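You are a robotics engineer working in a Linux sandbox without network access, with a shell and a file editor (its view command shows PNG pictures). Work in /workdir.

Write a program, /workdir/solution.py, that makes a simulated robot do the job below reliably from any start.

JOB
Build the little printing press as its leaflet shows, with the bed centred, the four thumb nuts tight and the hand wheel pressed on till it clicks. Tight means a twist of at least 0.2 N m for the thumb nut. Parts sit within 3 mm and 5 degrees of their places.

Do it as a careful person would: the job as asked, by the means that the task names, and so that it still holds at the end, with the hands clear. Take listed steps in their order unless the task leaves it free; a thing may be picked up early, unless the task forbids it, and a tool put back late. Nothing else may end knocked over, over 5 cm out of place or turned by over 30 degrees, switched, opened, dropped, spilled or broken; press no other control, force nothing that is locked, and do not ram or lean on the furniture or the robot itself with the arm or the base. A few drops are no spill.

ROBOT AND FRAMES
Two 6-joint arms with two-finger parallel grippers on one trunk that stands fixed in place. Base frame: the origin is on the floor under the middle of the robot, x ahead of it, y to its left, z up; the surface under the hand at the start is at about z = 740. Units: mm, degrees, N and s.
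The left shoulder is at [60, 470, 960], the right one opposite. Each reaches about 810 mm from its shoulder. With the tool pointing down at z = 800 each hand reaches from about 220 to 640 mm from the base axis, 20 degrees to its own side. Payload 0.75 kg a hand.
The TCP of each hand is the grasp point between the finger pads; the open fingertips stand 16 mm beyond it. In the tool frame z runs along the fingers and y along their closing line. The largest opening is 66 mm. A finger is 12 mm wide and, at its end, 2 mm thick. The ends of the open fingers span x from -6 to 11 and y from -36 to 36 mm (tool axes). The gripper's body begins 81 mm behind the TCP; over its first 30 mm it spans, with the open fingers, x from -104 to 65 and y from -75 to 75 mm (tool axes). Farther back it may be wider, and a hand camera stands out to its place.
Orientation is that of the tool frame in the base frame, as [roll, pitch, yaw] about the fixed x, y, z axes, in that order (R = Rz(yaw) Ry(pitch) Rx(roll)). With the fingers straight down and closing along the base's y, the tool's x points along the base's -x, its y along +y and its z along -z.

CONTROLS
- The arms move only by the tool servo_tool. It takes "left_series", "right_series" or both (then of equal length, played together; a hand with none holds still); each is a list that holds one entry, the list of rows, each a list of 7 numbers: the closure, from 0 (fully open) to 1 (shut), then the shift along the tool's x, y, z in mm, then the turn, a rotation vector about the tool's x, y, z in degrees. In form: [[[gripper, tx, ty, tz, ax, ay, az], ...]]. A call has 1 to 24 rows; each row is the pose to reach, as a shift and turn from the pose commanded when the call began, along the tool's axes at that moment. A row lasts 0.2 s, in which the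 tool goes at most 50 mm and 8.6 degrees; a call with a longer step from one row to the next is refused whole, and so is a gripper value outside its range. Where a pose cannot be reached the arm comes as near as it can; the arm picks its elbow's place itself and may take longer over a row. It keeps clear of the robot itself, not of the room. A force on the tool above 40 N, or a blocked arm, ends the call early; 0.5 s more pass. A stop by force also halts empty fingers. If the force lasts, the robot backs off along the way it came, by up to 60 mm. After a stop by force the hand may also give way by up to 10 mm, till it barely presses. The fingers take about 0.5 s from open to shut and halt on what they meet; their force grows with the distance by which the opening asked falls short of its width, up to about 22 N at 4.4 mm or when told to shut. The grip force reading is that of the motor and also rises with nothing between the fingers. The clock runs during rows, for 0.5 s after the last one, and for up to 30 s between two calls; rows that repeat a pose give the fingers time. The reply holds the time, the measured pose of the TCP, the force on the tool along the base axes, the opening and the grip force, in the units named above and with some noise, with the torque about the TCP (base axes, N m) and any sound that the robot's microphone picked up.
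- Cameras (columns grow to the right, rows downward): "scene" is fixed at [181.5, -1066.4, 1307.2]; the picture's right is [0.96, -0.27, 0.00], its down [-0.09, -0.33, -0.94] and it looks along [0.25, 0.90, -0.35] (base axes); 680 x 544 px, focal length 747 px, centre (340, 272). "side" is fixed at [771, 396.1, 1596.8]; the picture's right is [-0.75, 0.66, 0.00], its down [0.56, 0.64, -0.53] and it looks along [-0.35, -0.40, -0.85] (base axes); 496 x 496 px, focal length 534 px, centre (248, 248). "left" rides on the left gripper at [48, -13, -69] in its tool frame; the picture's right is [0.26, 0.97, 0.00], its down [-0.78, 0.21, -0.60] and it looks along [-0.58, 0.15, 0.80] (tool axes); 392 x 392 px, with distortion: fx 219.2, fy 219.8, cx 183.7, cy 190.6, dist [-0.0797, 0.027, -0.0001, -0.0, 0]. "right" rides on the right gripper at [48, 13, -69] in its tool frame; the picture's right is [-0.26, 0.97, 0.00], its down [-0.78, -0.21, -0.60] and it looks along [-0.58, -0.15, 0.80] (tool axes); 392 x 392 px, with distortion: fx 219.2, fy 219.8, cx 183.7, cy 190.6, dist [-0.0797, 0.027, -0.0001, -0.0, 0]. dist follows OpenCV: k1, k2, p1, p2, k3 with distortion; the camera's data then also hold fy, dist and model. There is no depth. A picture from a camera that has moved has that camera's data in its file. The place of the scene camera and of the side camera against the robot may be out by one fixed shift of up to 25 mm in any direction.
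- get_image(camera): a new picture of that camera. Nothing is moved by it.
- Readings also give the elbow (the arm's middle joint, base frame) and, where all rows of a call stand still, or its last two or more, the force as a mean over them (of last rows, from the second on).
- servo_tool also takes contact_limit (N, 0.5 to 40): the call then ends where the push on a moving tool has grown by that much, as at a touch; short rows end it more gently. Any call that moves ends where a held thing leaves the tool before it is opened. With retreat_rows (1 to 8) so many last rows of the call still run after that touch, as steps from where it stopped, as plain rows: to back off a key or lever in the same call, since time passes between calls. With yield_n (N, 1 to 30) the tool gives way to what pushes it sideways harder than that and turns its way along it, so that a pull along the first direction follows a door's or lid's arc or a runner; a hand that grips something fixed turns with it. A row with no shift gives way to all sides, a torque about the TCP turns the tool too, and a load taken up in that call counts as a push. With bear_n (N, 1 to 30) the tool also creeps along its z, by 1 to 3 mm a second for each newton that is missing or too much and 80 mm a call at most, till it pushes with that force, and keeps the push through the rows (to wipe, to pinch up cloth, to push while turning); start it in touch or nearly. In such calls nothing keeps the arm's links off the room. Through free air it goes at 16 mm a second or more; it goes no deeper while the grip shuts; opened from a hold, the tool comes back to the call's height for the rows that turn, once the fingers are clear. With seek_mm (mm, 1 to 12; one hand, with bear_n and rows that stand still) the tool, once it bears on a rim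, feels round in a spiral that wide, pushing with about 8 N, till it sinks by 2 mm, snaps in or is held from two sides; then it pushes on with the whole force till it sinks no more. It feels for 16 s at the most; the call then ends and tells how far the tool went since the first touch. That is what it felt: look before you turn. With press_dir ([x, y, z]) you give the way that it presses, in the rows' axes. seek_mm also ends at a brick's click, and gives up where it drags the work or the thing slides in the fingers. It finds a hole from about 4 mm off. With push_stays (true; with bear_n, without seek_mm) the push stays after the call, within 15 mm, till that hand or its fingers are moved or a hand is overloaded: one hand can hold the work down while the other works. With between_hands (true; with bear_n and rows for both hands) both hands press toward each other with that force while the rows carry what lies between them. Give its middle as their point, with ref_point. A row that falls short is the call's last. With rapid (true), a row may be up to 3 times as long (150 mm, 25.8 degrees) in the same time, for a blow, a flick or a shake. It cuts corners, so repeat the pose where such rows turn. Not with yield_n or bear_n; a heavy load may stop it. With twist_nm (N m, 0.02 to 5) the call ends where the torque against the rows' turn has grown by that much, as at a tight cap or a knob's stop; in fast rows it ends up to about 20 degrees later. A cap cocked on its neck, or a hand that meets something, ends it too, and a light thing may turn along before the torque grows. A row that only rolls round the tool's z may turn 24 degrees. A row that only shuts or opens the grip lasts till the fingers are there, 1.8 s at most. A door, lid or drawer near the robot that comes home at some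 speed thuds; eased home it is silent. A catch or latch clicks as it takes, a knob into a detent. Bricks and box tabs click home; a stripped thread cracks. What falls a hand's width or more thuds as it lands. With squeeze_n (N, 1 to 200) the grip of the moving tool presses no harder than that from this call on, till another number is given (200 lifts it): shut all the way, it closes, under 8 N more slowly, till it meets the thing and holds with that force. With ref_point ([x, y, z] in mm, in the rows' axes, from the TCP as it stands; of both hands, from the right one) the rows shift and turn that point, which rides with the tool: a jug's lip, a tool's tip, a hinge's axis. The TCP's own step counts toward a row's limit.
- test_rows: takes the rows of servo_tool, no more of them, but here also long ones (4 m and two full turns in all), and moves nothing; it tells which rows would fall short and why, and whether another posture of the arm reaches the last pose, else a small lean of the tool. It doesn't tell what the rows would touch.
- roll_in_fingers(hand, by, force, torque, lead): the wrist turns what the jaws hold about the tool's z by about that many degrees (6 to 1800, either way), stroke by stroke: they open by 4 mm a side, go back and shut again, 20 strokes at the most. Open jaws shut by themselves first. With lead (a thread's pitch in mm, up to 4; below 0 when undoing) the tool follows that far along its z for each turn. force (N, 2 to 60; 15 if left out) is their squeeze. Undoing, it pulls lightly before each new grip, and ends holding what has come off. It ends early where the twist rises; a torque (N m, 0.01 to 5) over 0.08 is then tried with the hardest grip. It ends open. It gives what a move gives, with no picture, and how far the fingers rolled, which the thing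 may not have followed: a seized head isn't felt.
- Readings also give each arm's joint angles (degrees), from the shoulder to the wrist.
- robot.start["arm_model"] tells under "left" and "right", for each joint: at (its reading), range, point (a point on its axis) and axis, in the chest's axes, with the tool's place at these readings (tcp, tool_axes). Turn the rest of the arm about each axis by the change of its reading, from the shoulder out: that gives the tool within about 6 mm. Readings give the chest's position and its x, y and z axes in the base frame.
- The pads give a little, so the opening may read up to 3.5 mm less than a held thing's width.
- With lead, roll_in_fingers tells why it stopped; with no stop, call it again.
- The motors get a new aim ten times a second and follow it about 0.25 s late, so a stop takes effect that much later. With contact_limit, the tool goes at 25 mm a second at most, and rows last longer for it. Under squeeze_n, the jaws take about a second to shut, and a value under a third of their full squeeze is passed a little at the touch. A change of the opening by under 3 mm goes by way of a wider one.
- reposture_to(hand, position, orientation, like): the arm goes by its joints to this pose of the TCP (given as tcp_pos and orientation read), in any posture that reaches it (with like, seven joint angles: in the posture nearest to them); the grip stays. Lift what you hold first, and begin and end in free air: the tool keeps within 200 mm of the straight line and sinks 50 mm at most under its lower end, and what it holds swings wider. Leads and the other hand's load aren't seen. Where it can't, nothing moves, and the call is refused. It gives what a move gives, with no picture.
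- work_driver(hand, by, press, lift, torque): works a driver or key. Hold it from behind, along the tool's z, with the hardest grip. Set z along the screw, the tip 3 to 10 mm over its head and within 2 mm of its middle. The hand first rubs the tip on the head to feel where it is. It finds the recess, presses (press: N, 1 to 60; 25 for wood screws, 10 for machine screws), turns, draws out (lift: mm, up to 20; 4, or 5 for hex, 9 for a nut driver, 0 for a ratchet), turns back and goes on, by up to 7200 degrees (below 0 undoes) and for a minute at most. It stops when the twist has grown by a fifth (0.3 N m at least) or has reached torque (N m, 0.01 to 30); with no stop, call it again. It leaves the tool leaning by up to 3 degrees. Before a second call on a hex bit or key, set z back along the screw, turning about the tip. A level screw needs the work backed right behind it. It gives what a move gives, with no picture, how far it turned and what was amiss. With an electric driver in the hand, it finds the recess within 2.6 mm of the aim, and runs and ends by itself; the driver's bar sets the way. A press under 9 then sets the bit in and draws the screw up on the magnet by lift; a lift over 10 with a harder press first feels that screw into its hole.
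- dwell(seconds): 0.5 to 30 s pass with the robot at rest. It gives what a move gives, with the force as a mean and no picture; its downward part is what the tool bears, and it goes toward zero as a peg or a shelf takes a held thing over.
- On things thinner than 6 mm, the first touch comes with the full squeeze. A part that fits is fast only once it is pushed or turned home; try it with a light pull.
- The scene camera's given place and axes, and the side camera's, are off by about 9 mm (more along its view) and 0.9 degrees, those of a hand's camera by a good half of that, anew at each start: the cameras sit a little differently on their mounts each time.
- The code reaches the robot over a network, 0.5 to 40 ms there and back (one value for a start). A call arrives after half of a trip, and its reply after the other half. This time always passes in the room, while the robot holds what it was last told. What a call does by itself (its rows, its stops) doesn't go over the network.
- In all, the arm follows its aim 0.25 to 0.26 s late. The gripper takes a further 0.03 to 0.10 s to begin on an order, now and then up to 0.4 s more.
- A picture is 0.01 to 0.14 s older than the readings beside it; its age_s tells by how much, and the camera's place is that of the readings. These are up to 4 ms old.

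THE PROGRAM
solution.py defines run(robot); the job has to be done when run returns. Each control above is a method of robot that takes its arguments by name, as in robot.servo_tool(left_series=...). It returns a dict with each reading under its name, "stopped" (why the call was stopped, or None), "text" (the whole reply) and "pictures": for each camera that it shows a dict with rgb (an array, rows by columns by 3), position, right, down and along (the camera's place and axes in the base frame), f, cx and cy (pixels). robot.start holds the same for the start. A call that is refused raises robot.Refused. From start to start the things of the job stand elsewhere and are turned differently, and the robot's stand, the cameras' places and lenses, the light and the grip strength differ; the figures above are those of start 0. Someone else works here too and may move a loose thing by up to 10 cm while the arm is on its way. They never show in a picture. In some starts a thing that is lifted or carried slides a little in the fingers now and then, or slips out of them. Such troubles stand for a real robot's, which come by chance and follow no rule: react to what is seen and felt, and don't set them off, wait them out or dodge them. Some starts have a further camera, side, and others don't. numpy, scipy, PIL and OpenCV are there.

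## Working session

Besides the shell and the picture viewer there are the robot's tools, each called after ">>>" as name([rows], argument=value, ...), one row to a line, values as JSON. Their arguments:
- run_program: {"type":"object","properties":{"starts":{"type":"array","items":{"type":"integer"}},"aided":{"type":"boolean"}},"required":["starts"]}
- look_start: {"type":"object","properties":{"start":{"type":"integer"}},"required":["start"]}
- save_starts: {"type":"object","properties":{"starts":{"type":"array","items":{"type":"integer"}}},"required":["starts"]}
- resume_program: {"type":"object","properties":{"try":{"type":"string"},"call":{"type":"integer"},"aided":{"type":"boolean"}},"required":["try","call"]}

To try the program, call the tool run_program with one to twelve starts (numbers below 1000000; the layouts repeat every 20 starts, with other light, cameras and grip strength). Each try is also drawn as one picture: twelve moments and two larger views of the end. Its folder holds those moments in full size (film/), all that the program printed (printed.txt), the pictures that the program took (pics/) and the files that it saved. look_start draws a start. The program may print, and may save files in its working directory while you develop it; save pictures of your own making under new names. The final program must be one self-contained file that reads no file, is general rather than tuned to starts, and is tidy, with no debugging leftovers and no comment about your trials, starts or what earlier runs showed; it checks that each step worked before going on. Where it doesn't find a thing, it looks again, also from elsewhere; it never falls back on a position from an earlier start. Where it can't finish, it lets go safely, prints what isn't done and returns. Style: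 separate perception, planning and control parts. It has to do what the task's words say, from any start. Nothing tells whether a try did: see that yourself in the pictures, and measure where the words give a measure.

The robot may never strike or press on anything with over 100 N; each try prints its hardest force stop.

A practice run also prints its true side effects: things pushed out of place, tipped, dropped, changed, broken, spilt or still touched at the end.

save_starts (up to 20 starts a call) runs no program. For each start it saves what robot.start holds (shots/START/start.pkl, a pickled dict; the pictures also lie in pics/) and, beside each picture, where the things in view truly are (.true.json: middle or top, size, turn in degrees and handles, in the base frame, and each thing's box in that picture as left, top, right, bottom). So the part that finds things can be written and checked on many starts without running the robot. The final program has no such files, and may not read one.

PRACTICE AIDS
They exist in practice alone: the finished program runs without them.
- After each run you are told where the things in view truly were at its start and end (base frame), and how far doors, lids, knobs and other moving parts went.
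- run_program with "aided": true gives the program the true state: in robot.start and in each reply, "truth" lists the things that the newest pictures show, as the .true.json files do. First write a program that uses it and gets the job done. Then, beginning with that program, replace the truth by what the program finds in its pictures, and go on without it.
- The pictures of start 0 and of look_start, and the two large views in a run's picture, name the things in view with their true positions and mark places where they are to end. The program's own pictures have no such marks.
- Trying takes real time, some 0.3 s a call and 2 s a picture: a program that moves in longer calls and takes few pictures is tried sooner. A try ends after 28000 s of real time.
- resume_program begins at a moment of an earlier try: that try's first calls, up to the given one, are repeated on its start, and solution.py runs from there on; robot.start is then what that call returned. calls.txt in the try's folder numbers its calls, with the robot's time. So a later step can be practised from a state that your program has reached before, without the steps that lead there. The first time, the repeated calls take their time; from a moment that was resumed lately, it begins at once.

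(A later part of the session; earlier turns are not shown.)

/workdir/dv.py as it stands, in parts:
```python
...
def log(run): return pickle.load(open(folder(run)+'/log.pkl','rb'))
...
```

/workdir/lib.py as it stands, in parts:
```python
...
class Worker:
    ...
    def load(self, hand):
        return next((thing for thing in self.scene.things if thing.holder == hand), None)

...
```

```bash
cd /workdir && sed -n 301,600p src/b_vision.py
```

```text
        gain = np.zeros((6, len(self.cov)))
        if item in HANDS:
            if item not in self.bends or self.bends[item][0] is not self.linkages[item].angles:
                self.bends[item] = self.linkages[item].angles, self.linkages[item].sensitivity(self.linkages[item].angles)
            gain[:, self.slots[item]] = self.bends[item][1]
        elif item is not None:
            gain = carried(item.local) @ self.gain(item.holder)
            gain[:, item.slot] += np.eye(6)
        return gain

    def camera_gain(self, hand, seen):
        """The nudge of a frame that rides with the camera at the pose seen."""
        gain = carried(self.mount(hand)) @ self.gain(hand)
        gain[:, self.slots[hand][Linkage.MOUNT]] += np.eye(6)
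        return carried(seen) @ gain

    def update(self, gain, info, pull):
        across = self.cov @ gain.T
        weight = across @ np.linalg.inv(np.eye(6) + info @ gain @ across)
        change = weight @ pull
        self.cov -= weight @ info @ across.T
        self.cov = (self.cov + self.cov.T) / 2
        for hand in HANDS:
            self.linkages[hand].errors += change[self.slots[hand]]
        for thing in self.things:
            thing.local = nudged(thing.local, change[thing.slot])

    def loosen(self, thing, cov):
        self.cov[np.ix_(thing.slot, thing.slot)] += cov

    def put(self, thing, holder, local, cov):
        """Forgets what was known of a thing's pose and sets it anew."""
        thing.holder, thing.local, thing.lost = holder, local, False
        self.cov[thing.slot], self.cov[:, thing.slot] = 0, 0
        self.loosen(thing, cov)

    def hand_over(self, thing, holder):
        """Keeps a thing where it is and lets it ride with another holder from now on."""
        local = inverse(self.frame(holder)) @ self.frame(thing)
        change = np.eye(len(self.cov))
        change[thing.slot] = self.gain(thing) - carried(local) @ self.gain(holder)
        self.cov = change @ self.cov @ change.T
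        thing.holder, thing.local = holder, local

    def add(self, kind):
        thing = Thing(kind, np.arange(6) + len(self.cov))
        self.cov = np.pad(self.cov, (0, 6))
        self.things.append(thing)
        return thing

    def observe(self, hand, picture, doubted=None):
        """Takes in a picture. doubted maps things to what their covariance may have grown by."""
        self.linkages[hand].refine(camera_pose(picture) @ inverse(self.mounts[hand]))
        self.forget_play(hand)
        view, doubted = View(picture), doubted or {}
        view.classify(self.bare_table(view, hand), self.table_tones[hand])
        if self.finger_looks[hand] < 4 and self.linkages[hand].width > 30 and all(thing.holder != hand for thing in self.things):
            self.fit_fingers(view, hand)
        for thing in self.things:
            thing.fit = None
        strayed = [thing for thing in self.things if thing.lost]
        for thing in sorted(self.things, key=lambda t: (t.holder != hand, t in doubted, ORDER.index(t.kind))):
            self.track(view, hand, thing, doubted.get(thing))
        self.discover(view, hand)
        for thing in strayed:
            if thing.lost and (thing.kind == "base" or self.vacant(thing.kind, thing.local)):
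                thing.lost = False
                self.track(view, hand, thing, None, strict=True)
                thing.lost = thing.fit is None
        return view

    def forget_play(self, hand):
        """The part of the arm's error that changes with its posture fades as it moves."""
        kept = np.exp(-np.linalg.norm(self.linkages[hand].angles - self.looked[hand]) / 25)
        slots = self.slots[hand][Linkage.PLAY]
        self.cov[slots] *= kept
        self.cov[:, slots] *= kept
        self.cov[slots, slots] += (1 - kept ** 2) * Linkage.SPREAD[Linkage.PLAY] ** 2
        self.linkages[hand].errors[Linkage.PLAY] *= kept
        self.looked[hand] = self.linkages[hand].angles

    def fit_fingers(self, view, hand):
        rows = finger_outline(self.linkages[hand].width)

        def visible(frame):
            return rows[view.shows(apply(frame, rows[:, :3]))], 1.0

        seen = inverse(self.mount(hand))
        gain = self.gain(hand) - self.camera_gain(hand, seen)
        fit = view.fit(visible, "dark", seen, gain @ self.cov @ gain.T + spreads(0.3, 0.3, 0.3, 0, 0, 0))
        if fit and fit.support > 0.72:
            self.update(gain, fit.info / 2, fit.pull(seen) / 2)
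            self.finger_looks[hand] += 1

    def screens(self, hand, besides=None, colours=None):
        """What can stand in the camera's way: solids, the way into their frame, and a safety margin."""
        camera = self.camera(hand)
        return [(finger_solids(self.linkages[hand].width), self.mount(hand), 1.2)] + [
            (thing.shape.solids, inverse(self.frame(thing)) @ camera, 0.8)
            for thing in self.present() if thing is not besides and (colours is None or thing.shape.colour in colours)]

    def bare_table(self, view, hand, beyond=0, colours=None):
        """The cells of the picture's grid that look at the table and at no known thing (of these colours)."""
        camera = self.camera(hand)
        places = view.ground(camera, TABLE)
        points = apply(inverse(camera), places.reshape(-1, 3))
        bare = on_table(places, beyond).ravel() & view.shows(points)
        bare[bare] = ~hidden(points[bare], self.screens(hand, None, colours), 2)
        return bare.reshape(places.shape[:2])

    @staticmethod
    def visibility(view, shape, screens, riders=()):
        """A function that gives, for a frame, the rows of the shape's outline that show and their share of it."""
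        def visible(frame):
            rows = shape.outline(frame, view.up)
            rows = rows[~hidden(apply(frame, rows[:, :3]), [(shape.solids, inverse(frame), -0.4)])]
            points = apply(frame, rows[:, :3])
            shown = view.shows(points)
            own = [(rider.shape.solids, inverse(frame @ rider.local), 0.8) for rider in riders]
            shown[shown] = ~hidden(points[shown], screens + own)
            return rows[shown], rows[shown, 9].sum() / (rows[:, 9].sum() + 1e-9)
        return visible

    def fit_shape(self, view, shape, screens, seen, cov, riders=()):
        fit = view.fit(self.visibility(view, shape, screens, riders), shape.colour, seen,
                       cov + spreads(0, 0, 0, 0, shape.spin, 0), shape.step)
        return fit.unspun(seen) if fit and shape.spin else fit

    def track(self, view, hand, thing, doubt, strict=False):
        """Fits a thing about where it is expected. A mounted one is believed to have moved only on clear evidence."""
        seen = inverse(self.camera(hand)) @ self.frame(thing)
        distance = np.linalg.norm(seen[:3, 3])
        if thing not in self.present() or distance > 520 or not view.shows(apply(seen, thing.shape.edges[:, :3])).any():
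            return
        gain = self.gain(thing) - self.camera_gain(hand, seen)
        expected, screens = gain @ self.cov @ gain.T, self.screens(hand, thing)
        if doubt is None and thing.holder is None:
            doubt = outer_spreads(thing.local, 2, 2, 0, 0, 0, 2)
        fit = None if doubt is None else self.fit_shape(view, thing.shape, screens, seen, 1.5 * expected + doubt)
        favour = 0.1 * isinstance(thing.holder, Thing)
        if fit is None or favour or fit.support < 0.8:
            firm = self.fit_shape(view, thing.shape, screens, seen, 1.5 * expected)
            if firm and (fit is None or firm.support + favour > fit.support):
                fit = firm
        if fit is None or fit.length < 25 or strict and not (fit.convincing(0.12) and fit.length > 100):
            return
        if not fit.convincing():
            plain = fit.share > 0.7 or thing.kind == "base" and fit.length > 200
            thing.lost = thing.holder is None and plain and distance < 380 and not fit.convincing(-0.1)
            return
        pull = fit.pull(seen)
        surprise = pull @ np.linalg.lstsq(fit.info + fit.info @ expected @ fit.info, pull, rcond=1e-9)[0]
        if surprise > 25:
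            if doubt is None or fit.share < 0.4:
                return
            self.loosen(thing, doubt * 4)
        self.update(gain, fit.info, pull)
        thing.fit = fit

    def discover(self, view, hand):
        """Looks for the things that are not known or not where they were."""
        if "base" in self.missing():
            self.seek_base(view, hand)
        for kinds in (["wheel"], ORDER[1:]):
            found = [(kind, self.examine(view, hand, kind, ray))
                     for kind in kinds if kind in self.missing() for ray in self.patches(view, hand, kind)]
            for kind, fit in sorted((f for f in found if f[1]), key=lambda f: -f[1].support - f[1].likeness):
                near = np.linalg.norm(fit.frame[:3, 3]) < 240 or len(LIES[kind]) == 1 or not self.strayed(kind)
                if near and fit.share > 0.7 and fit.convincing(0.14):
                    self.adopt(hand, kind, fit)
                elif fit.support > 0.5 and fit.likeness > 0.3 and self.vacant(kind, self.camera(hand) @ fit.frame):
                    self.hints.append((fit.support + fit.likeness, kind, (self.camera(hand) @ fit.frame)[:3, 3]))
        self.hints = [hint for hint in self.hints if hint[1] in self.missing()]

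    def strayed(self, kind):
        return [thing for thing in self.find(kind) if thing.lost]

    def missing(self):
        return [kind for kind in ORDER if sum(not thing.lost for thing in self.find(kind)) < COUNTS[kind]]

    def seek_base(self, view, hand):
        """Lays the base's square over the picture's green, as seen from above, and fits it from there."""
        camera, shape, trials = self.camera(hand), SHAPES["base"], []
        places = view.ground(camera, TABLE + PLATE)
        votes = 2 * view.colour("green", 1) - view.colour("table", 1) - view.colour("shade", 1)
        votes = cv2.resize(votes, places.shape[:2], interpolation=cv2.INTER_AREA)[on_table(places)]
        before = next((heading(base.local[:3, 0]) for base in self.find("base")), -90)
        riders = [rider for base in self.find("base") for rider in self.riders(base)]
        for axes in (rot(Z * (before + turn)) for turn in range(-44, 45, 4)):
            sums = np.histogram2d(*(places[on_table(places)] @ axes)[:, :2].T, np.arange(-902, 902, 4), weights=votes)[0]
            sums = cv2.boxFilter(sums, -1, (41, 41), normalize=False)
            cell = np.argwhere(sums > sums.max() - 0.5).mean(0)
            trials.append((sums.max(), pose(axes @ (*(4 * cell - 900), TABLE), axes)))
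        score, frame = max(trials, key=lambda trial: trial[0])
        fit = score > 150 and self.fit_shape(view, shape, self.screens(hand), inverse(camera) @ frame,
                                             spreads(6, 6, 3, 2, 2, 4), riders)
        if fit and fit.convincing(0.14) and np.linalg.eigvalsh(fit.info[np.ix_((0, 1, 5), (0, 1, 5))])[0] > 1:
            self.adopt(hand, "base", fit)

    def patches(self, view, hand, kind):
        """Rays, in base axes, to where the picture has much of a kind's colour and nothing known accounts for it."""
        camera, colour = self.camera(hand), SHAPES[kind].colour
        alike = NEUTRAL if colour in NEUTRAL else (colour,)
        bare = self.bare_table(view, hand, 30, alike if self.strayed(kind) else None).astype(np.float32)
        image = blurred(view.colour(colour, 1) * cv2.resize(bare, (view.size,) * 2), 12 if kind == "bed" else 4)
        peaks = np.argwhere((image >= cv2.dilate(image, np.ones((21, 21)))) & (image > 0.3))
        rays = []
        for row, column in sorted(peaks, key=lambda p: -image[p[0], p[1]])[:6]:
            ray = camera[:3, :3] @ view.rays(np.array([[column, row]], float))[0]
            ray *= (TABLE + 20 - camera[2, 3]) / min(ray[2], -1e-3)
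            if np.linalg.norm(ray) < 470 and all(np.linalg.norm(ray - other) > 25 for other in rays):
                rays.append(ray)
        return rays

    def examine(self, view, hand, kind, ray):
        """The best fit of a kind of thing along a ray. One that has strayed may lie in any way, and on other things."""
        camera, shape, strayed = self.camera(hand), SHAPES[kind], self.strayed(kind)
        screens, fits = self.screens(hand), []
        for lie in LIES[kind] if strayed else [AXES]:
            score, seen = self.rough_match(view, camera, kind, lie, resting_height(kind, lie) if strayed else STANDING[kind], ray)
            if score > 0.12:
                gain = self.camera_gain(hand, seen)
                slack = outer_spreads(lie, *((4, 4, 7, 5, 5, 5) if strayed else (3, 3, 2, 1, 1, 5)))
                fits.append(self.fit_shape(view, shape, screens, seen, slack + gain @ self.cov @ gain.T / 2))
        return max(filter(None, fits), key=lambda fit: fit.merit, default=None)

    @staticmethod
    def rough_match(view, camera, kind, lie, height, ray):
        """Tries a part that lies one way in all turns and at all places near a ray; gives the best score and frame."""
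        shape, trials = SHAPES[kind], []
        corners = shape.solids[0].corners @ lie.T
        place = camera[:3, 3] + ray * (TABLE + height + 0.5 * corners[:, 2].max() - camera[2, 3]) / ray[2]
        shifts = np.array(list(itertools.product(np.linspace(-1, 1, 11), np.linspace(-1, 1, 15), [0])))
        shifts = (shifts * (np.ptp(corners, axis=0) * 0.4 + 4)) @ lie
        for yaw in range(96, 270, 12) if np.ptp(np.ptp(corners[:, :2], axis=0)) > 1 else [0]:
            seen = inverse(camera) @ pose((*place[:2], TABLE + height), rot(Z * yaw) @ lie)
            rows = shape.outline(seen, view.up)
            rows = rows[coloured(rows, shape.colour)]
            rows = rows[::len(rows) // 60 + 1]
            _, normals, lengths, _ = view.trace(rows, seen)
            scores = view.match(shape.colour, view.pixels(apply(seen, rows[:, :3] + shifts[:, None])), normals,
                                lengths * rows[:, 9].clip(0.4, 1), 2)
            trials.append((scores.max(), seen @ pose(shifts[scores.argmax()])))
        return max(trials, key=lambda trial: trial[0])

    def vacant(self, kind, frame):
        """Whether a part could be at this frame: on the table, and not inside a known thing."""
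        core = apply(frame, SHAPES[kind].solids[0].corners * np.array([0.6, 0.3, 0])[:, None, None]).reshape(-1, 3)
        return on_table(frame[:3, 3]) and all(thing.shape.solids[0].distance(apply(inverse(self.frame(thing)), core)).min() > 0
                                              for thing in self.present())

    def adopt(self, hand, kind, fit):
        """Takes a fitted thing into the scene, as lying on the table unless the fit says otherwise."""
        camera, strayed = self.camera(hand), self.strayed(kind)
        frame = camera @ fit.frame
        lie = max(LIES[kind], key=lambda axes: axes[2] @ frame[2, :3])
        height, ray = resting_height(kind, lie) if strayed else STANDING[kind], frame[:3, 3] - camera[:3, 3]
        tilt = np.cross(frame[:3, :3] @ lie[2], Z) / RAD
        slack = (1.5 if kind in ROUND else 0.2) * np.ones(3)
        if strayed and kind != "base" and (kind in ROUND or np.linalg.norm(tilt) > 6 or frame[2, 3] > TABLE + height + 6):
            slack = (3, 4, 4)
        else:
            frame = pose(frame[:3, 3] + ray * (TABLE + height - frame[2, 3]) / ray[2], rot(tilt) @ frame[:3, :3])
        if kind not in self.missing() or not self.vacant(kind, frame):
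            return
        thing = min(strayed, key=lambda t: np.linalg.norm(t.local[:3, 3] - frame[:3, 3])) if strayed else self.add(kind)
        if kind in ROUND and not strayed:
            self.stands.append(frame[:3, 3])
        self.put(thing, None, frame, outer_spreads(frame, 40, 40, *slack, 20))
        seen = inverse(camera) @ frame
        self.update(self.gain(thing) - self.camera_gain(hand, seen), fit.info, fit.pull(seen))
        thing.fit = fit


def hidden(points, screens, extra=0.0):
    """Which points, in the camera's frame, lie behind any of the screens."""
    result = np.zeros(len(points), bool)
    for solids, way, margin in screens:
        inner = apply(way, points)
        for solid in solids:
            result |= solid.blocks(way[:3, 3], inner, margin + extra)
    return result
```

```bash
cd /workdir && cat src/c_plan.py
```

```text
# ======================================================================================================
# Planning
# ======================================================================================================

SIDE = {"left": 1, "right": -1}
STRETCH = 596.0                         # the wrist's greatest useful distance from its shoulder
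PALM = [cuboid((-28, -75, -135), (28, 75, -81)), cuboid((-104, -25, -135), (0, 25, -81)),
        cuboid((-45, -45, -250), (45, 45, -135))]
CAMERA = cuboid((-21, -21, -24), (21, 21, 1))
PLATFORM = Shape("black", 10).box((-100, -600, TABLE), (148, 600, 868))       # the robot's own stand

# How a kind is held: the room at each side of it on taking and on leaving it, and the fingertips' height in it.
Hold = collections.namedtuple("Hold", "room ease tip")
HOLDS = {"saddle": Hold(8, 5, 1), "spacer": Hold(8, 5, 11), "clamp": Hold(8, 5, 1.5), "rest": Hold(8, 5, 5),
         "nut": Hold(7, 5, -2.5), "bed": Hold(4, 1.7, -2.6), "wheel": Hold(6, 5, -4),
         "black roller": Hold(5, 4, -5), "silver roller": Hold(5, 3.5, -4)}

# A grasp is a pose of the tool in a part's frame. A plan adds by which of its symmetries the part is taken, and
# the frame at which it is put down.
Grasp = collections.namedtuple("Grasp", "cost tool width room")
Plan = collections.namedtuple("Plan", "cost grasp turn goal")


@functools.cache
def symmetries(kind):
    """The turns that leave a kind of part as it is."""
    spins = range(0, 360, 15) if kind == "nut" else (0,) if kind in ("silver roller", "wheel") else (0, 180)
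    rolls = range(0, 360, 6) if kind in ROUND else (0, 180) if kind in ("spacer", "nut") else (0,)
    return np.array([pose(axes=rot(Z * spin) @ rot(Y * roll)) for spin in spins for roll in rolls])


@functools.cache
def grasps(kind, final):
    """The grasps of a kind, the cheapest first. Final ones suit its seat; the others take it however it lies."""
    steepest = 0 if final and kind == "nut" else 24 if final and kind in BLOCKS else 56
    pitches = [pitch for pitch in (*range(0, 57, 8), -10, -20) if abs(pitch) <= steepest]
    yaws = (-90,) if final and kind == "wheel" else (90, -90) if kind in ("silver roller", "wheel") else (90,)
    rolls = (0, 90, -90, 180) if kind in BLOCKS and not final else (0,)
    result = []
    for roll, yaw, pitch in itertools.product(rolls, yaws, pitches):
        corners, axes = SHAPES[kind].solids[0].corners @ rot(Y * roll), downward(yaw, pitch)
        low, high = corners.min(0), corners.max(0)
        if kind in BLOCKS:
            shifts = (-13, 18) if roll % 180 and kind != "rest" else (0,) if final else (0, -20, 20)
        else:
            shifts = (0, -8, 8, -14, 14) if "roller" in kind else (0,) if kind != "bed" else (-5,) if final else (0, -30, 30)
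        for shift, room in itertools.product(shifts, (HOLDS[kind].room, 3)):
            height = (high[2] - 13 if roll else HOLDS[kind].tip) + 4 * abs(np.sin(pitch * RAD))
            tip = TIP * (kind != "nut" or pitch != 0, 1, 1)
            tool = pose(axes=rot(Y * roll)) @ pose(((low[0] + high[0]) / 2, shift, height) - axes @ tip, axes)
            result.append(Grasp(abs(pitch) / 16 + abs(shift) / 15 + 9 * (room == 3), tool, round(high[0] - low[0]), room))
    return sorted(result, key=lambda grasp: grasp.cost)


def exit_way(tool):
    """The way by which open fingers leave a part: upward, but never along their closing line."""
    return unit(Z - tool[2, 1] * tool[:3, 1])


class Planner:
    """Finds reachable, collision-free poses and routes in the scene as it is believed to be."""

    def __init__(self, scene):
        self.scene = scene

    def obstacles(self, *besides):
        """Each standing thing's body, the way into its frame, and points on it."""
        result = [(PLATFORM.body, np.eye(4), PLATFORM.skeleton)]
        for thing in self.scene.things:
            if thing not in besides and thing.holder not in HANDS:
                frame = self.scene.frame(thing)
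                result.append((thing.shape.body, inverse(frame), apply(frame, thing.shape.skeleton)))
        return result

    def gripper(self, hand, width, load=None):
        extra = [Solid(apply(load.local, solid.corners)) for solid in load.shape.solids] if load else []
        return Body(finger_solids(width) + PALM + [Solid(apply(self.scene.mounts[hand], CAMERA.corners))] + extra)

    @staticmethod
    def gap(body, tool, obstacles):
        """The least distance between a body that rides with the tool and the obstacles, and its lowest point."""
        corners, way, least = apply(tool, body.corners), inverse(tool), 30.0
        low, high = corners.min(0) - least, corners.max(0) + least
        for solid, into, points in obstacles:
            points = points[(points > low).all(1) & (points < high).all(1)]
            if len(points):
                least = min(least, body.distance(apply(way, points)), solid.distance(apply(into, corners)))
        return least, corners[:, 2].min()

    def posture(self, hand, tool):
        """Joint readings, well within their limits and with the wrist unflipped, for a pose of the tool, or None."""
        linkage = self.scene.linkages[hand]
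        if linkage.stretch(tool) > STRETCH + 6:
            return None
        bearing = heading(apply(tool, linkage.wrist) - linkage.shoulder)
        yaw = wrapped(heading(np.cross(tool[:3, 1], Z)) - bearing)
        for roll in (0, 75, -75):
            angles = linkage.solve(tool, [-SIDE[hand] * bearing, 25, 85, roll, 50, SIDE[hand] * yaw])
            if angles is not None:
                angles = wrapped(angles)
                inside = np.abs(angles - linkage.limits.mean(1)) < np.ptp(linkage.limits, axis=1) / 2 - 5
                if inside.all() and abs(angles[3]) < 120 and angles[4] > 15:
                    return angles
        return None

    def strain(self, hand, tools):
        """A quick guess at how awkward each of these poses is for the arm."""
        linkage = self.scene.linkages[hand]
        stretch = np.linalg.norm(tools[:, :3] @ (*linkage.wrist, 1) - linkage.shoulder, axis=1)
        outward = unit((tools[:, :3, 3] - linkage.shoulder) * (1, 1, 0))
        twist = wrapped(heading(np.cross(tools[:, :3, 1], Z).T) - heading(outward.T))
        lean = np.linalg.norm(tools[:, :2, 2], axis=1) + np.abs(np.cross(tools[:, :3, 2], outward)[:, 2])
        cost = ((stretch - 545).clip(0) / 28) ** 2 + (twist / 90) ** 2 + lean + 4 * tools[:, 2, 1] ** 2
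        return np.where((200 < stretch) & (stretch < STRETCH) & (tools[:, 2, 2] < -0.5), cost, np.inf)

    def reaches(self, hand, kind, frame):
        """Whether a hand can hold a kind of part at this frame from straight above."""
        return np.isfinite(self.strain(hand, frame @ symmetries(kind) @ grasps(kind, True)[0].tool).min())

    def best_frame(self, hand, frames, grasp, room, obstacles, floor, bound):
        """The least cost below bound of holding a part at one of these frames by a grasp, and that frame's index."""
        tools, best = frames @ grasp.tool, (bound, None)
        strains = self.strain(hand, tools)
        for i in np.argsort(strains)[:12]:
            if strains[i] >= best[0]:
                break
            body, cost = self.gripper(hand, grasp.width + 2 * room), 0
            for rise in (0, 15, 35, 60, 85):
                gap, low = self.gap(body, shifted(tools[i], exit_way(tools[i]) * rise), obstacles)
                cost = max(cost, strains[i] + (max(11 - gap, 0) / 3) ** 2) if gap > 0 and low > floor else np.inf
                if cost >= best[0]:
                    break
            if cost < best[0] and self.posture(hand, tools[i]) is not None:
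                best = cost, i
        return best

    def transfer(self, hand, thing, goals, final=False, frame=None):
        """The best plan for taking a thing from where it is (or from the frame) to one of the goals, or None."""
        frame = self.scene.frame(thing) if frame is None else frame
        obstacles, turns, best = self.obstacles(thing), symmetries(thing.kind), Plan(40, None, None, None)
        goals = np.concatenate([goal @ turns for goal in goals])
        floor = TABLE + (4.5 if thing.kind in ROUND and self.scene.on_stand(frame) else 1.5)
        for grasp in grasps(thing.kind, final):
            if grasp.cost > best.cost:
                break
            bound = best.cost - grasp.cost - self.strain(hand, goals @ grasp.tool).min()
            taking, i = self.best_frame(hand, frame @ turns, grasp, grasp.room, obstacles, floor, bound)
            if i is not None:
                bound = best.cost - grasp.cost - taking
                leaving, j = self.best_frame(hand, goals, grasp, HOLDS[thing.kind].ease, obstacles, TABLE + 1.5, bound)
                if j is not None:
                    best = Plan(grasp.cost + taking + leaving, grasp, turns[i], goals[j])
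        return None if best.grasp is None else best

    def within_reach(self, hand, tool):
        """The pose, drawn toward the shoulder if it is too far from it."""
        linkage = self.scene.linkages[hand]
        inward = unit((linkage.shoulder - apply(tool, linkage.wrist)) * (1, 1, 0))
        while linkage.stretch(tool) > STRETCH and tool[2, 3] < 1200:
            tool = shifted(tool, 3 * inward)
        return tool

    def route(self, hand, target, load=None, lowest=TABLE):
        """Joint-space waypoints that go up, across as low as is safe, and down to the target."""
        linkage, obstacles = self.scene.linkages[hand], self.obstacles()
        body, ends = self.gripper(hand, linkage.width, load), (self.scene.frame(hand), self.within_reach(hand, target))
        goal = self.posture(hand, ends[1])
        if goal is None:
            raise Trouble(f"the {hand} arm cannot reach {target[:3, 3].round()}")
        margin = 20 if np.linalg.norm(ends[0][:2, 3] - ends[1][:2, 3]) > 30 else 8
        for level in np.arange(max(lowest, min(end[2, 3] for end in ends)), 1060, 12):
            lifted = [self.within_reach(hand, shifted(end, Z * max(level - end[2, 3], 0))) for end in ends]
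            knots = [linkage.solve(tool, near) for tool, near in zip(lifted, (linkage.angles, goal))]
            if knots[0] is None or knots[1] is None:
                continue
            count = int(np.abs(knots[1] - knots[0]).max() / 2.5) + 2
            checks = (self.gap(body, linkage.true_tool(angles), obstacles) for angles in np.linspace(*knots, count))
            if all(gap > margin and low > TABLE + margin + 5 for gap, low in checks):
                return self.leg(linkage, ends[0], lifted[0], linkage.angles)[1:] + self.leg(linkage, lifted[1], ends[1], goal)
        raise Trouble(f"the {hand} arm has no free way to {target[:3, 3].round()}")

    @staticmethod
    def leg(linkage, start, end, near):
        count = int(np.linalg.norm(end[:3, 3] - start[:3, 3]) / 30) + 2
        knots = [linkage.solve(pose(place, start[:3, :3]), near) for place in np.linspace(start[:3, 3], end[:3, 3], count)]
        return [knot for knot in knots if knot is not None]

    def lookouts(self, hand, place):
        """Poses of the empty hand from which its camera sees a place from near, and from several sides."""
        body, obstacles = self.gripper(hand, OPENING), self.obstacles()
        for turn in (0, 55, -55):
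            axes = downward(heading(place - self.scene.linkages[hand].shoulder) + turn)
            tools = (self.within_reach(hand, pose((*(place + 25 * axes[:, 0])[:2], TABLE + height), axes))
                     for height in range(115, 200, 12))
            tool = next((tool for tool in tools if self.gap(body, tool, obstacles)[0] > 22), None)
            if tool is not None and np.linalg.norm((tool[:3, 3] - place)[:2]) < 170 and self.posture(hand, tool) is not None:
                yield tool

    def free_places(self, hand, thing, lie, wish, avoid=()):
        """Places on bare table with room for a thing and the fingers, the most wished-for first. Each is a list of
        frames, for the turns in which the thing fits there."""
        def cells(points):
            return ((points[..., :2] + 600) / 2).astype(np.int32).clip(0, 799)

        stands = [stand + cuboid((-45, -70, 0), (45, 70, 1)).corners for stand in self.scene.stands]
        bare = np.ones((800, 800), np.uint8)
        for points in [points for _, _, points in self.obstacles(thing)] + stands + list(avoid):
            cv2.fillConvexPoly(bare, cv2.convexHull(cells(points)[:, ::-1].copy()), 0)
        room = 2 * cv2.distanceTransform(bare, cv2.DIST_L2, 5)
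        turns = [rot(Z * yaw) @ lie for yaw in range(0, 360, 20)]
        prints = np.array([thing.shape.skeleton[::3] @ axes.T for axes in turns])
        options = []
        for x, y in itertools.product(range(245, 560, 15), range(-320, 441, 15)):
            place = np.array([x, y, TABLE + resting_height(thing.kind, lie)])
            if 260 < np.linalg.norm((place - self.scene.linkages[hand].shoulder)[:2]) < 530:
                rooms = room[tuple(cells(place + prints).T)].min(0)
                if rooms.max() > 22:
                    cost = np.linalg.norm(place[:2] - wish) + 5 * max(60 - np.median(rooms), 0)
                    frames = [pose(place, axes) for axes, free in zip(turns, rooms) if free > max(22, min(rooms.max() - 8, 40))]
                    options.append((cost, place, frames))
        chosen = []
        for _, place, frames in sorted(options, key=lambda option: option[0]):
            if len(chosen) < 3 and all(np.linalg.norm(place - others[0][:3, 3]) > 60 for others in chosen):
                chosen.append(frames)
        return chosen

    def in_the_way(self, frames, shape, margin, *besides):
        """The loose things that a shape would come near as it passes through these frames."""
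        def near(thing):
            points = apply(self.scene.frame(thing), thing.shape.skeleton * (1, 1, 0))
            return any(shape.solids[0].distance(apply(inverse(frame), points) * (1, 1, 0)).min() < margin for frame in frames)
        return [thing for thing in self.scene.things if thing not in besides and thing.holder is None and near(thing)]
```

```bash
cd /workdir && cat ts.py; cat dv.py | head -80; cat mock.py; ls runs | tail -12; python3 - <<'E'
import pickle,glob,collections
for f in sorted(glob.glob('runs/023_*/log.pkl')):
    L=pickle.load(open(f,'rb'))
    print(f,[(i,r.get('heard')) for i,(n,k,r) in enumerate(L) if r.get('heard')][:12])
E
```

```text
"""all looks taken by leave(): tight against loose fit"""
from dv import *
ims=[];lab=[]
for s in sys.argv[1].split():
    K=looks('023_start'+s if len(s)==2 else s)
    for i,(n,h,p,data) in enumerate(K):
        S,d=thaw(data)
        th=[t for t in (d or {}) if t.holder not in HANDS and t.holder is not None]
        if not th: continue
        out=[]
        for loose in (0,1):
            S,d=thaw(data);t=[t for t in d if t.holder not in HANDS][0];L0=t.local.copy()
            v=S.observe(h,p,d if loose else {t:d[t]*1e-6})
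            out.append((offset(L0,t.local),t.fit and np.array(t.fit[3:])[[0,1,4]]*(100,100,1)))
            if loose==0: im0=draw(S,v,h,1.3)
        if np.linalg.norm(out[1][0][:3])>1.8 and t.kind not in('wheel',):
            print(s,i,t.kind,*out[0],'|',*out[1])
            if t.kind!='rest' and t.kind!='nut': ims+=[im0,draw(S,v,h,1.3)];lab+=[f'{s} {i} tight','loose']
if ims: mont.mont(ims[:12],4,labels=lab[:12])
import sys,pickle,json,glob,time
import numpy as np
exec(open('/workdir/lib.py').read()+open('/workdir/src/y_rec.py').read().split('_observe =')[0],globals())
import mont
np.set_printoptions(suppress=True,linewidth=220,precision=1)
KIND={'press base':'base','black saddle block':'saddle','white spacer block':'spacer','red clamp block':'clamp','bed rest':'rest','press bed':'bed','thumb nut':'nut','black roller':'black roller','silver roller':'silver roller'}
def truths(T):
    out=[]
    for t in T:
        k=KIND.get(t['name'])
        if not k: continue
        c=np.array(t['centre'],float);yaw=t['yaw']+(90 if k=='rest' else 0)
        if k=='base': c[2]-=61
        elif abs(c[2]-740-STANDING[k])<1.1: c[2]=740+STANDING[k]
        if k=='silver roller': c+=rot(Z*yaw)@[0,-20.5,0]
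        out.append((k,pose(c,rot(Z*yaw))))
    return out
def draw(S,view,hand,fx=2,plain=False):
    im=cv2.resize(np.ascontiguousarray(mont.up(view.rgb)[::-1,::-1]),None,fx=fx,fy=fx,interpolation=cv2.INTER_CUBIC)
    def dots(P,col):
        if not plain:
            for p in view.pixels(P): cv2.circle(im,tuple((((p+.5)*fx-.5)*8).astype(int)),7 if fx>1.4 else 4,col,-1,16,3)
    P=apply(inverse(S.mount(hand)),finger_outline(S.linkages[hand].width)[:,:3]);dots(P[view.shows(P)],(255,255,0))
    for t in S.things:
        seen=inverse(S.camera(hand))@S.frame(t);rows,_=S.visibility(view,t.shape,S.screens(hand,t))(seen)
        dots(apply(seen,rows[:,:3]),(0,0,255) if t.lost else (0,255,0) if t.fit else (255,0,255))
    return np.ascontiguousarray(im[::-1,::-1])
def compare(S,T,show=True):
    TT=truths(T);A=[];B=[];nm=[];Yw=[]
    for t in S.things:
        c=[M for k,M in TT if k==t.kind]
        if c:
            F=S.frame(t);M=min(c,key=lambda M:np.linalg.norm(M[:3,3]-F[:3,3]));A.append(F[:3,3]);B.append(M[:3,3]);nm.append(t.kind+'?'*int(t.lost));Yw.append(0 if t.kind=='nut' else wrapped(heading(F[:3,0])-heading(M[:3,0]),180))
    A,B=np.array(A),np.array(B);d=A-B;m=np.median(d,0)
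    ok=np.linalg.norm(d-m,axis=1)<15;Rr=Rotation.align_vectors(A[ok]-A[ok].mean(0),B[ok]-B[ok].mean(0))[0];e=A-A[ok].mean(0)-Rr.apply(B-B[ok].mean(0));ya=Rr.as_rotvec(degrees=True)[2]
    miss=[k for k in COUNTS for i in range(COUNTS[k]-len(S.find(k)))]
    if show: print('shift',m.round(1),'rms %.1f'%np.sqrt(np.median((e**2).sum(1))),'bad',[(n,x.round(1).tolist(),round(float(y-ya),1)) for n,x,y in zip(nm,e,Yw) if np.linalg.norm(x)>2.5 or abs(y-ya)>2.5 or '?' in n],'missing',miss)
def folder(run): return sorted(glob.glob('/workdir/runs/'+run+'*'))[0]
def log(run): return pickle.load(open(folder(run)+'/log.pkl','rb'))
def state(run,n): return thaw(open(folder(run)+f'/state{n}.pkl','rb').read())
TT={h:[] for h in HANDS}
def looks(run):
    K=pickle.load(open(folder(run)+'/looks.pkl','rb'))
    for h in HANDS: TT[h]=[]
    for n,h,p,data in K[:12]:
        S,d=_thaw(data)
        if hasattr(S,'table_tones'): break
        l=S.linkages[h];l.angles=l.solve(camera_pose(p)@inverse(S.mounts[h]),l.angles,true=False);v=View(p);v.classify(S.bare_table(v,h),TT[h])
    return K
thaw0=thaw
def thaw(data,robot=None):
    x=thaw0(data,robot);S=x[0] if isinstance(x,tuple) else x.scene
    if not hasattr(S,'table_tones'): S.table_tones={h:list(TT[h]) for h in HANDS}
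    return x
def replay(entry):
    n,h,p,data=entry;S,d=thaw(data);v=S.observe(h,p,d);return S,v,h
def fits(S): return ' '.join(f'{t.kind[:6]}{"" if t.holder is None else "*"}:{t.fit.support:.2f}/{t.fit.likeness:.2f}' if t.fit else t.kind[:6]+'?' for t in S.things if t.fit or t.lost)
"""mock.py START [tip...]: runs the job's planning and control on believed truth, with a perfect arm"""
from dv import *
import traceback
QUIET=True
def note(*a):
    if not QUIET or a[0] in('TROUBLE','DROPPED'): print(*a)
    elif a[0]=='pick': print(a[1][0]+':'+str(a[2])+(f'/{a[5]}' if a[5] else '')+(f'w{a[6]}' if a[2].kind in BLOCKS and a[6]!=20 else ''),end=' ',flush=True)
import dv;dv.note=note
GOOD=Fit(np.eye(4),None,None,1,1,1,1000,1)
def make(n):
    start=pickle.load(open(f'shots/{n}/start.pkl','rb'))
    class R: pass
    R.start=start;R.Refused=type('Refused',(Exception,),{})
    b=Builder(R);S=b.scene
    T={}
    for f in glob.glob(f'shots/{n}/**/*.true.json',recursive=True):
        d=json.load(open(f));d=d if isinstance(d,list) else d['things']
        for t in d:
            if 'centre' in t: T[t['name'],tuple(np.round(t['centre']))]=t
    for k,F in truths(T.values())+[('wheel',pose((552,-230,773),rot(Z*180)))]:
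        if k in ROUND: S.stands.append(F[:3,3])
        if k=='base' and abs(wrapped(heading(F[:3,0])+90))>45: F=F@pose(axes=rot(Z*180))
        S.put(S.add(k),None,F,np.eye(6))
    b.clock=0;b.last=None;b.warn=set()
    tr=b.planner.transfer
    def transfer(*a,**k):
        p=tr(*a,**k)
        if p: b.last=p
        return p
    b.planner.transfer=transfer
    def send(moves,**o):
        stopped=None
        for arm,(rows,cmd) in moves.items():
            O=arm.linkage.links(arm.command)[0];prev=np.zeros(6)
            for r in rows:
                r=np.array(r[1:]);d=offset(nudged(np.eye(4),prev),nudged(np.eye(4),r));prev=r
                assert np.linalg.norm(d[:3])<=50 and (np.linalg.norm(d[3:])<=8.6 or np.abs(d[:5]).max()<1e-6 and abs(d[5])<=24),d
            assert len(rows)<=24
            w=OPENING*(1-arm.closure)
            if arm.closure==1:
                tip=apply(arm.tool,TIP);L=b.load(arm.hand)
                near=min(S.things,key=lambda t:t.shape.body.distance(apply(inverse(S.frame(t)),tip[None])))
                w=L.grasp.width if L else 8 if near.kind=='base' else 26 if near.kind=='nut' else b.last.grasp.width
                if 'twist_nm' in o and near.local[2,3]<115: stopped='torque'
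            arm.linkage.width=w
            q0=arm.angles;arm.command=cmd;arm.linkage.angles=cmd-arm.bias-arm.sense*arm.PLAY if np.abs(cmd-arm.bias-arm.sense*arm.PLAY-q0).max()>0.01 else q0
            if sys._getframe(2).f_code.co_name=='press_on': arm.linkage.angles=q0
            lim=arm.linkage.limits
            assert (arm.angles>lim[:,0]).all() and (arm.angles<lim[:,1]).all(),arm.angles
            tip=apply(arm.tool,TIP)
            for t in S.things:
                if t.holder in HANDS or t.shape.body.distance(apply(inverse(S.frame(t)),tip[None]))<3: continue
                F=S.frame(t);g,low=b.planner.gap(b.planner.gripper(arm.hand,w),arm.tool,[(t.shape.body,inverse(F),apply(F,t.shape.skeleton))])
                who=[f.name for f in traceback.extract_stack()[-6:-1]]
                if (g<1.5 or low<TABLE) and (t,who[0]) not in b.warn: b.warn.add((t,who[0]));print('   NEAR',arm.hand,t,round(g,1),round(low,1),who)
        b.clock+=0.5+0.2*len(rows)
        b.rig.reply={'clock':round(b.clock),'heard':'click','left_force':0,'right_force':0,'left_moment':[0,0,.45],'right_moment':[0,0,.45]}
        return stopped
    b.rig.send=send
    def look(hand,doubted=None):
        b.clock+=1.5
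        for t in S.things: t.fit=GOOD;t.lost=False
    b.look=look
    return b
def tip(b,kind,turn,i=0):
    t=b.scene.find(kind)[i];A=t.local[:3,:3]@rot(turn);p=t.local[:2,3]+((-70,0) if kind=='wheel' else 0);t.local=pose((*p,TABLE+resting_height(kind,rot(turn))),A)
def job(b,steps=range(16)):
    b.persist(b.draw_base)
    b.base.local=pose((320,12,TABLE),rot(Z*-98))
    for s in steps: b.persist(b.mount,s)
    b.persist(b.withdraw)
if __name__=='__main__':
    for n in eval(sys.argv[1]):
        t0=time.time();b=make(n);print('=====',n,b.scene.missing())
        if len(sys.argv)>2: exec(sys.argv[2])
        try: job(b)
        except Trouble as t: print('GAVE UP',t)
        print('clock',round(b.clock),'cpu',round(time.time()-t0))
019_start51
020_start43
021_start43
022_start43
023_start60
023_start61
023_start62
023_start63
023_start64
023_start65
023_start66
023_start67
runs/023_start60/log.pkl [(1098, 'snap')]
runs/023_start61/log.pkl []
runs/023_start62/log.pkl []
runs/023_start63/log.pkl []
runs/023_start64/log.pkl [(1153, 'snap'), (1262, 'pop')]
runs/023_start65/log.pkl []
runs/023_start66/log.pkl []
runs/023_start67/log.pkl [(1378, 'snap'), (2047, 'pop'), (2080, 'snap'), (2083, 'pop')]
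```

```bash
cd /workdir && cat tc.py; python3 tc.py 023_start67 2072 2086; python3 tc.py 023_start64 1256 1264;python3 tc.py 023_start64 1148 1160; grep -n "press\|TROUBLE" runs/023_start67/printed.txt | tail -30
```

```text
"""tc.py RUN from to: short call log"""
from dv import *
L=log(sys.argv[1]);a,b=int(sys.argv[2]),int(sys.argv[3]);o=int(sys.argv[4]) if len(sys.argv)>4 else 0
for i in range(a,min(b,len(L)+o)):
    n,k,r=L[i-o]
    if n=='get_image': print(i,'pic',k['camera']);continue
    hs=[h for h in HANDS if h+'_series' in k or k.get('hand')==h] or HANDS
    print(i,n[:5],r['clock'],*[(h[0],len(k[h+'_series'][0]) if h+'_series' in k else '',r[h+'_tcp_pos'],r[h+'_force'],r[h+'_gripper_width'],r[h+'_gripper_force']) for h in hs],r['stopped'] or '',r.get('heard',''))
2072 pic right
2073 servo 3615.6 ('r', 3, [283.8, -126.2, 829.6], [-4.3, -7.4, 1.8], 54.5, 33.3)  
2074 servo 3616.3 ('r', 1, [284.7, -121.9, 830.9], [-3.5, -5.5, 2.8], 54.5, 31.9)  
2075 servo 3617.2 ('r', 1, [283.2, -123.0, 830.2], [-4.1, -5.3, 0.6], 54.5, 32.4)  
2076 servo 3618.1 ('r', 2, [285.3, -118.4, 830.8], [-5.7, -8.9, 0.3], 54.5, 32.6)  
2077 servo 3619.1 ('r', 2, [287.3, -112.8, 830.5], [-5.2, -7.9, 1.1], 54.5, 32.8)  
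2078 servo 3619.8 ('r', 1, [288.1, -109.5, 831.0], [-5.2, -9.0, 0.9], 54.5, 33.1)  
2079 servo 3620.9 ('r', 3, [287.5, -105.1, 832.2], [1.0, 0.0, -11.0], 54.9, 32.4)  
2080 servo 3622.1 ('r', 3, [287.3, -103.3, 833.1], [-0.1, -9.4, -3.3], 53.9, 30.6)  snap
2081 servo 3623.2 ('r', 3, [287.2, -98.1, 834.7], [-1.5, -13.2, -8.1], 53.5, 29.8)  
2082 servo 3624.3 ('r', 3, [283.4, -88.0, 837.6], [0.2, -11.2, -7.9], 53.3, 29.0)  
2083 servo 3625.3 ('r', 2, [281.8, -92.0, 834.2], [2.1, 4.9, -9.3], 53.3, 29.1)  pop
2084 pic right
2085 servo 3626.9 ('r', 1, [281.7, -92.2, 834.1], [2.6, 2.9, -6.4], 53.3, 28.6)  
1256 servo 1930.0 ('r', 12, [308.6, -107.6, 880.3], [0.1, 2.2, 4.4], 66.0, 0.0)  
1257 pic right
1258 servo 1936.0 ('r', 14, [332.9, -114.0, 857.9], [1.1, 1.9, 4.6], 66.0, 0.0)  
1259 pic right
1260 servo 1944.1 ('r', 24, [298.8, -86.5, 906.2], [4.9, 7.0, -4.4], 66.0, 0.0)  
1261 pic right
1262 servo 1953.0 ('r', 18, [287.8, -88.9, 844.1], [1.0, 5.8, 5.5], 66.0, 0.0)  pop
1263 pic right
1148 servo 1667.4 ('r', 3, [287.4, -107.7, 836.9], [-6.5, -10.7, 0.8], 53.6, 20.1)  
1149 servo 1668.2 ('r', 1, [287.0, -105.0, 836.5], [-6.0, -9.6, 2.2], 53.6, 20.5)  
1150 servo 1669.1 ('r', 2, [288.4, -98.3, 837.3], [-6.5, -10.5, 0.7], 53.6, 20.0)  
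1151 servo 1669.9 ('r', 1, [288.2, -92.9, 837.3], [-7.0, -10.5, 0.4], 53.6, 19.7)  
1152 servo 1670.7 ('r', 1, [289.3, -89.0, 837.8], [-6.5, -10.5, 0.8], 53.6, 19.5)  
1153 servo 1671.8 ('r', 3, [290.6, -87.2, 838.3], [3.0, -1.4, -5.0], 53.6, 20.0)  snap
1154 servo 1673.0 ('r', 3, [291.6, -87.0, 838.8], [-1.6, -13.3, -2.5], 53.6, 20.5)  
1155 servo 1674.2 ('r', 3, [287.9, -77.8, 839.8], [-4.3, -16.8, -7.2], 53.5, 20.0)  
1156 servo 1675.1 ('r', 2, [288.1, -78.6, 839.7], [1.6, 2.9, -1.4], 53.5, 19.8)  
1157 pic right
1158 servo 1676.8 ('r', 1, [288.0, -78.6, 839.7], [-0.7, -1.2, -2.8], 53.5, 20.1)  
1159 servo 1677.8 ('r', 1, [287.6, -78.4, 839.9], [-3.1, -2.9, -2.8], 66.0, 0.0)  
79:TROUBLE the rest does not sit at its place 498.8
90:TROUBLE the rest does not sit at its place 537.8
121:TROUBLE the base is not where it was 682.0
123:TROUBLE the base is not where it was 738.0
125:TROUBLE the base is not where it was 792.3
127:TROUBLE the base is not where it was 845.6
129:TROUBLE the base is not where it was 899.7
131:TROUBLE the base is not where it was 955.6
133:TROUBLE the base is not where it was 1010.4
164:TROUBLE the clamp does not sit at its place 1161.2
172:TROUBLE the clamp does not sit at its place 1189.1
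293:   press 4 [-1.3 -0.3 -0.5  0.1  1.  -0.4] [-0.7, -4.3, -7.0] snap
294:   press 7 [-0.6  0.7 -2.1  1.2  2.1 -1.4] [5.0, -4.6, -2.9] None
295:TROUBLE a part slipped out of the fingers 1957.7
297:TROUBLE a wheel is not to be found 2333.6
298:TROUBLE the wheel is not where it was 2366.8
299:TROUBLE the wheel is not where it was 2432.6
300:TROUBLE the wheel is not where it was 2647.8
301:TROUBLE the wheel is not where it was 2830.8
302:TROUBLE the wheel is not where it was 2981.8
303:TROUBLE the wheel is not where it was 3028.1
304:TROUBLE the wheel is not where it was 3246.8
305:TROUBLE the wheel is not where it was 3452.7
306:TROUBLE the wheel is not where it was 3523.8
319:   press 4 [-0.5  0.1 -1.3  0.5  0.7 -0.6] [1.0, 0.0, -11.0] None
320:   press 7 [-1.5 -0.2 -3.1  0.4  1.5 -0.8] [-0.1, -9.4, -3.3] snap
321:   press 10 [-3.4 -1.  -8.5  1.1  3.  -1.4] [-1.5, -13.2, -8.1] None
322:   press 13 [ -6.7  -6.3 -18.1   3.    5.4  -2.8] [0.2, -11.2, -7.9] None
323:pressed [-3.5  0.3 -2.6  0.1  5.  -3. ]
324:TROUBLE the wheel does not click home 3625.3
```

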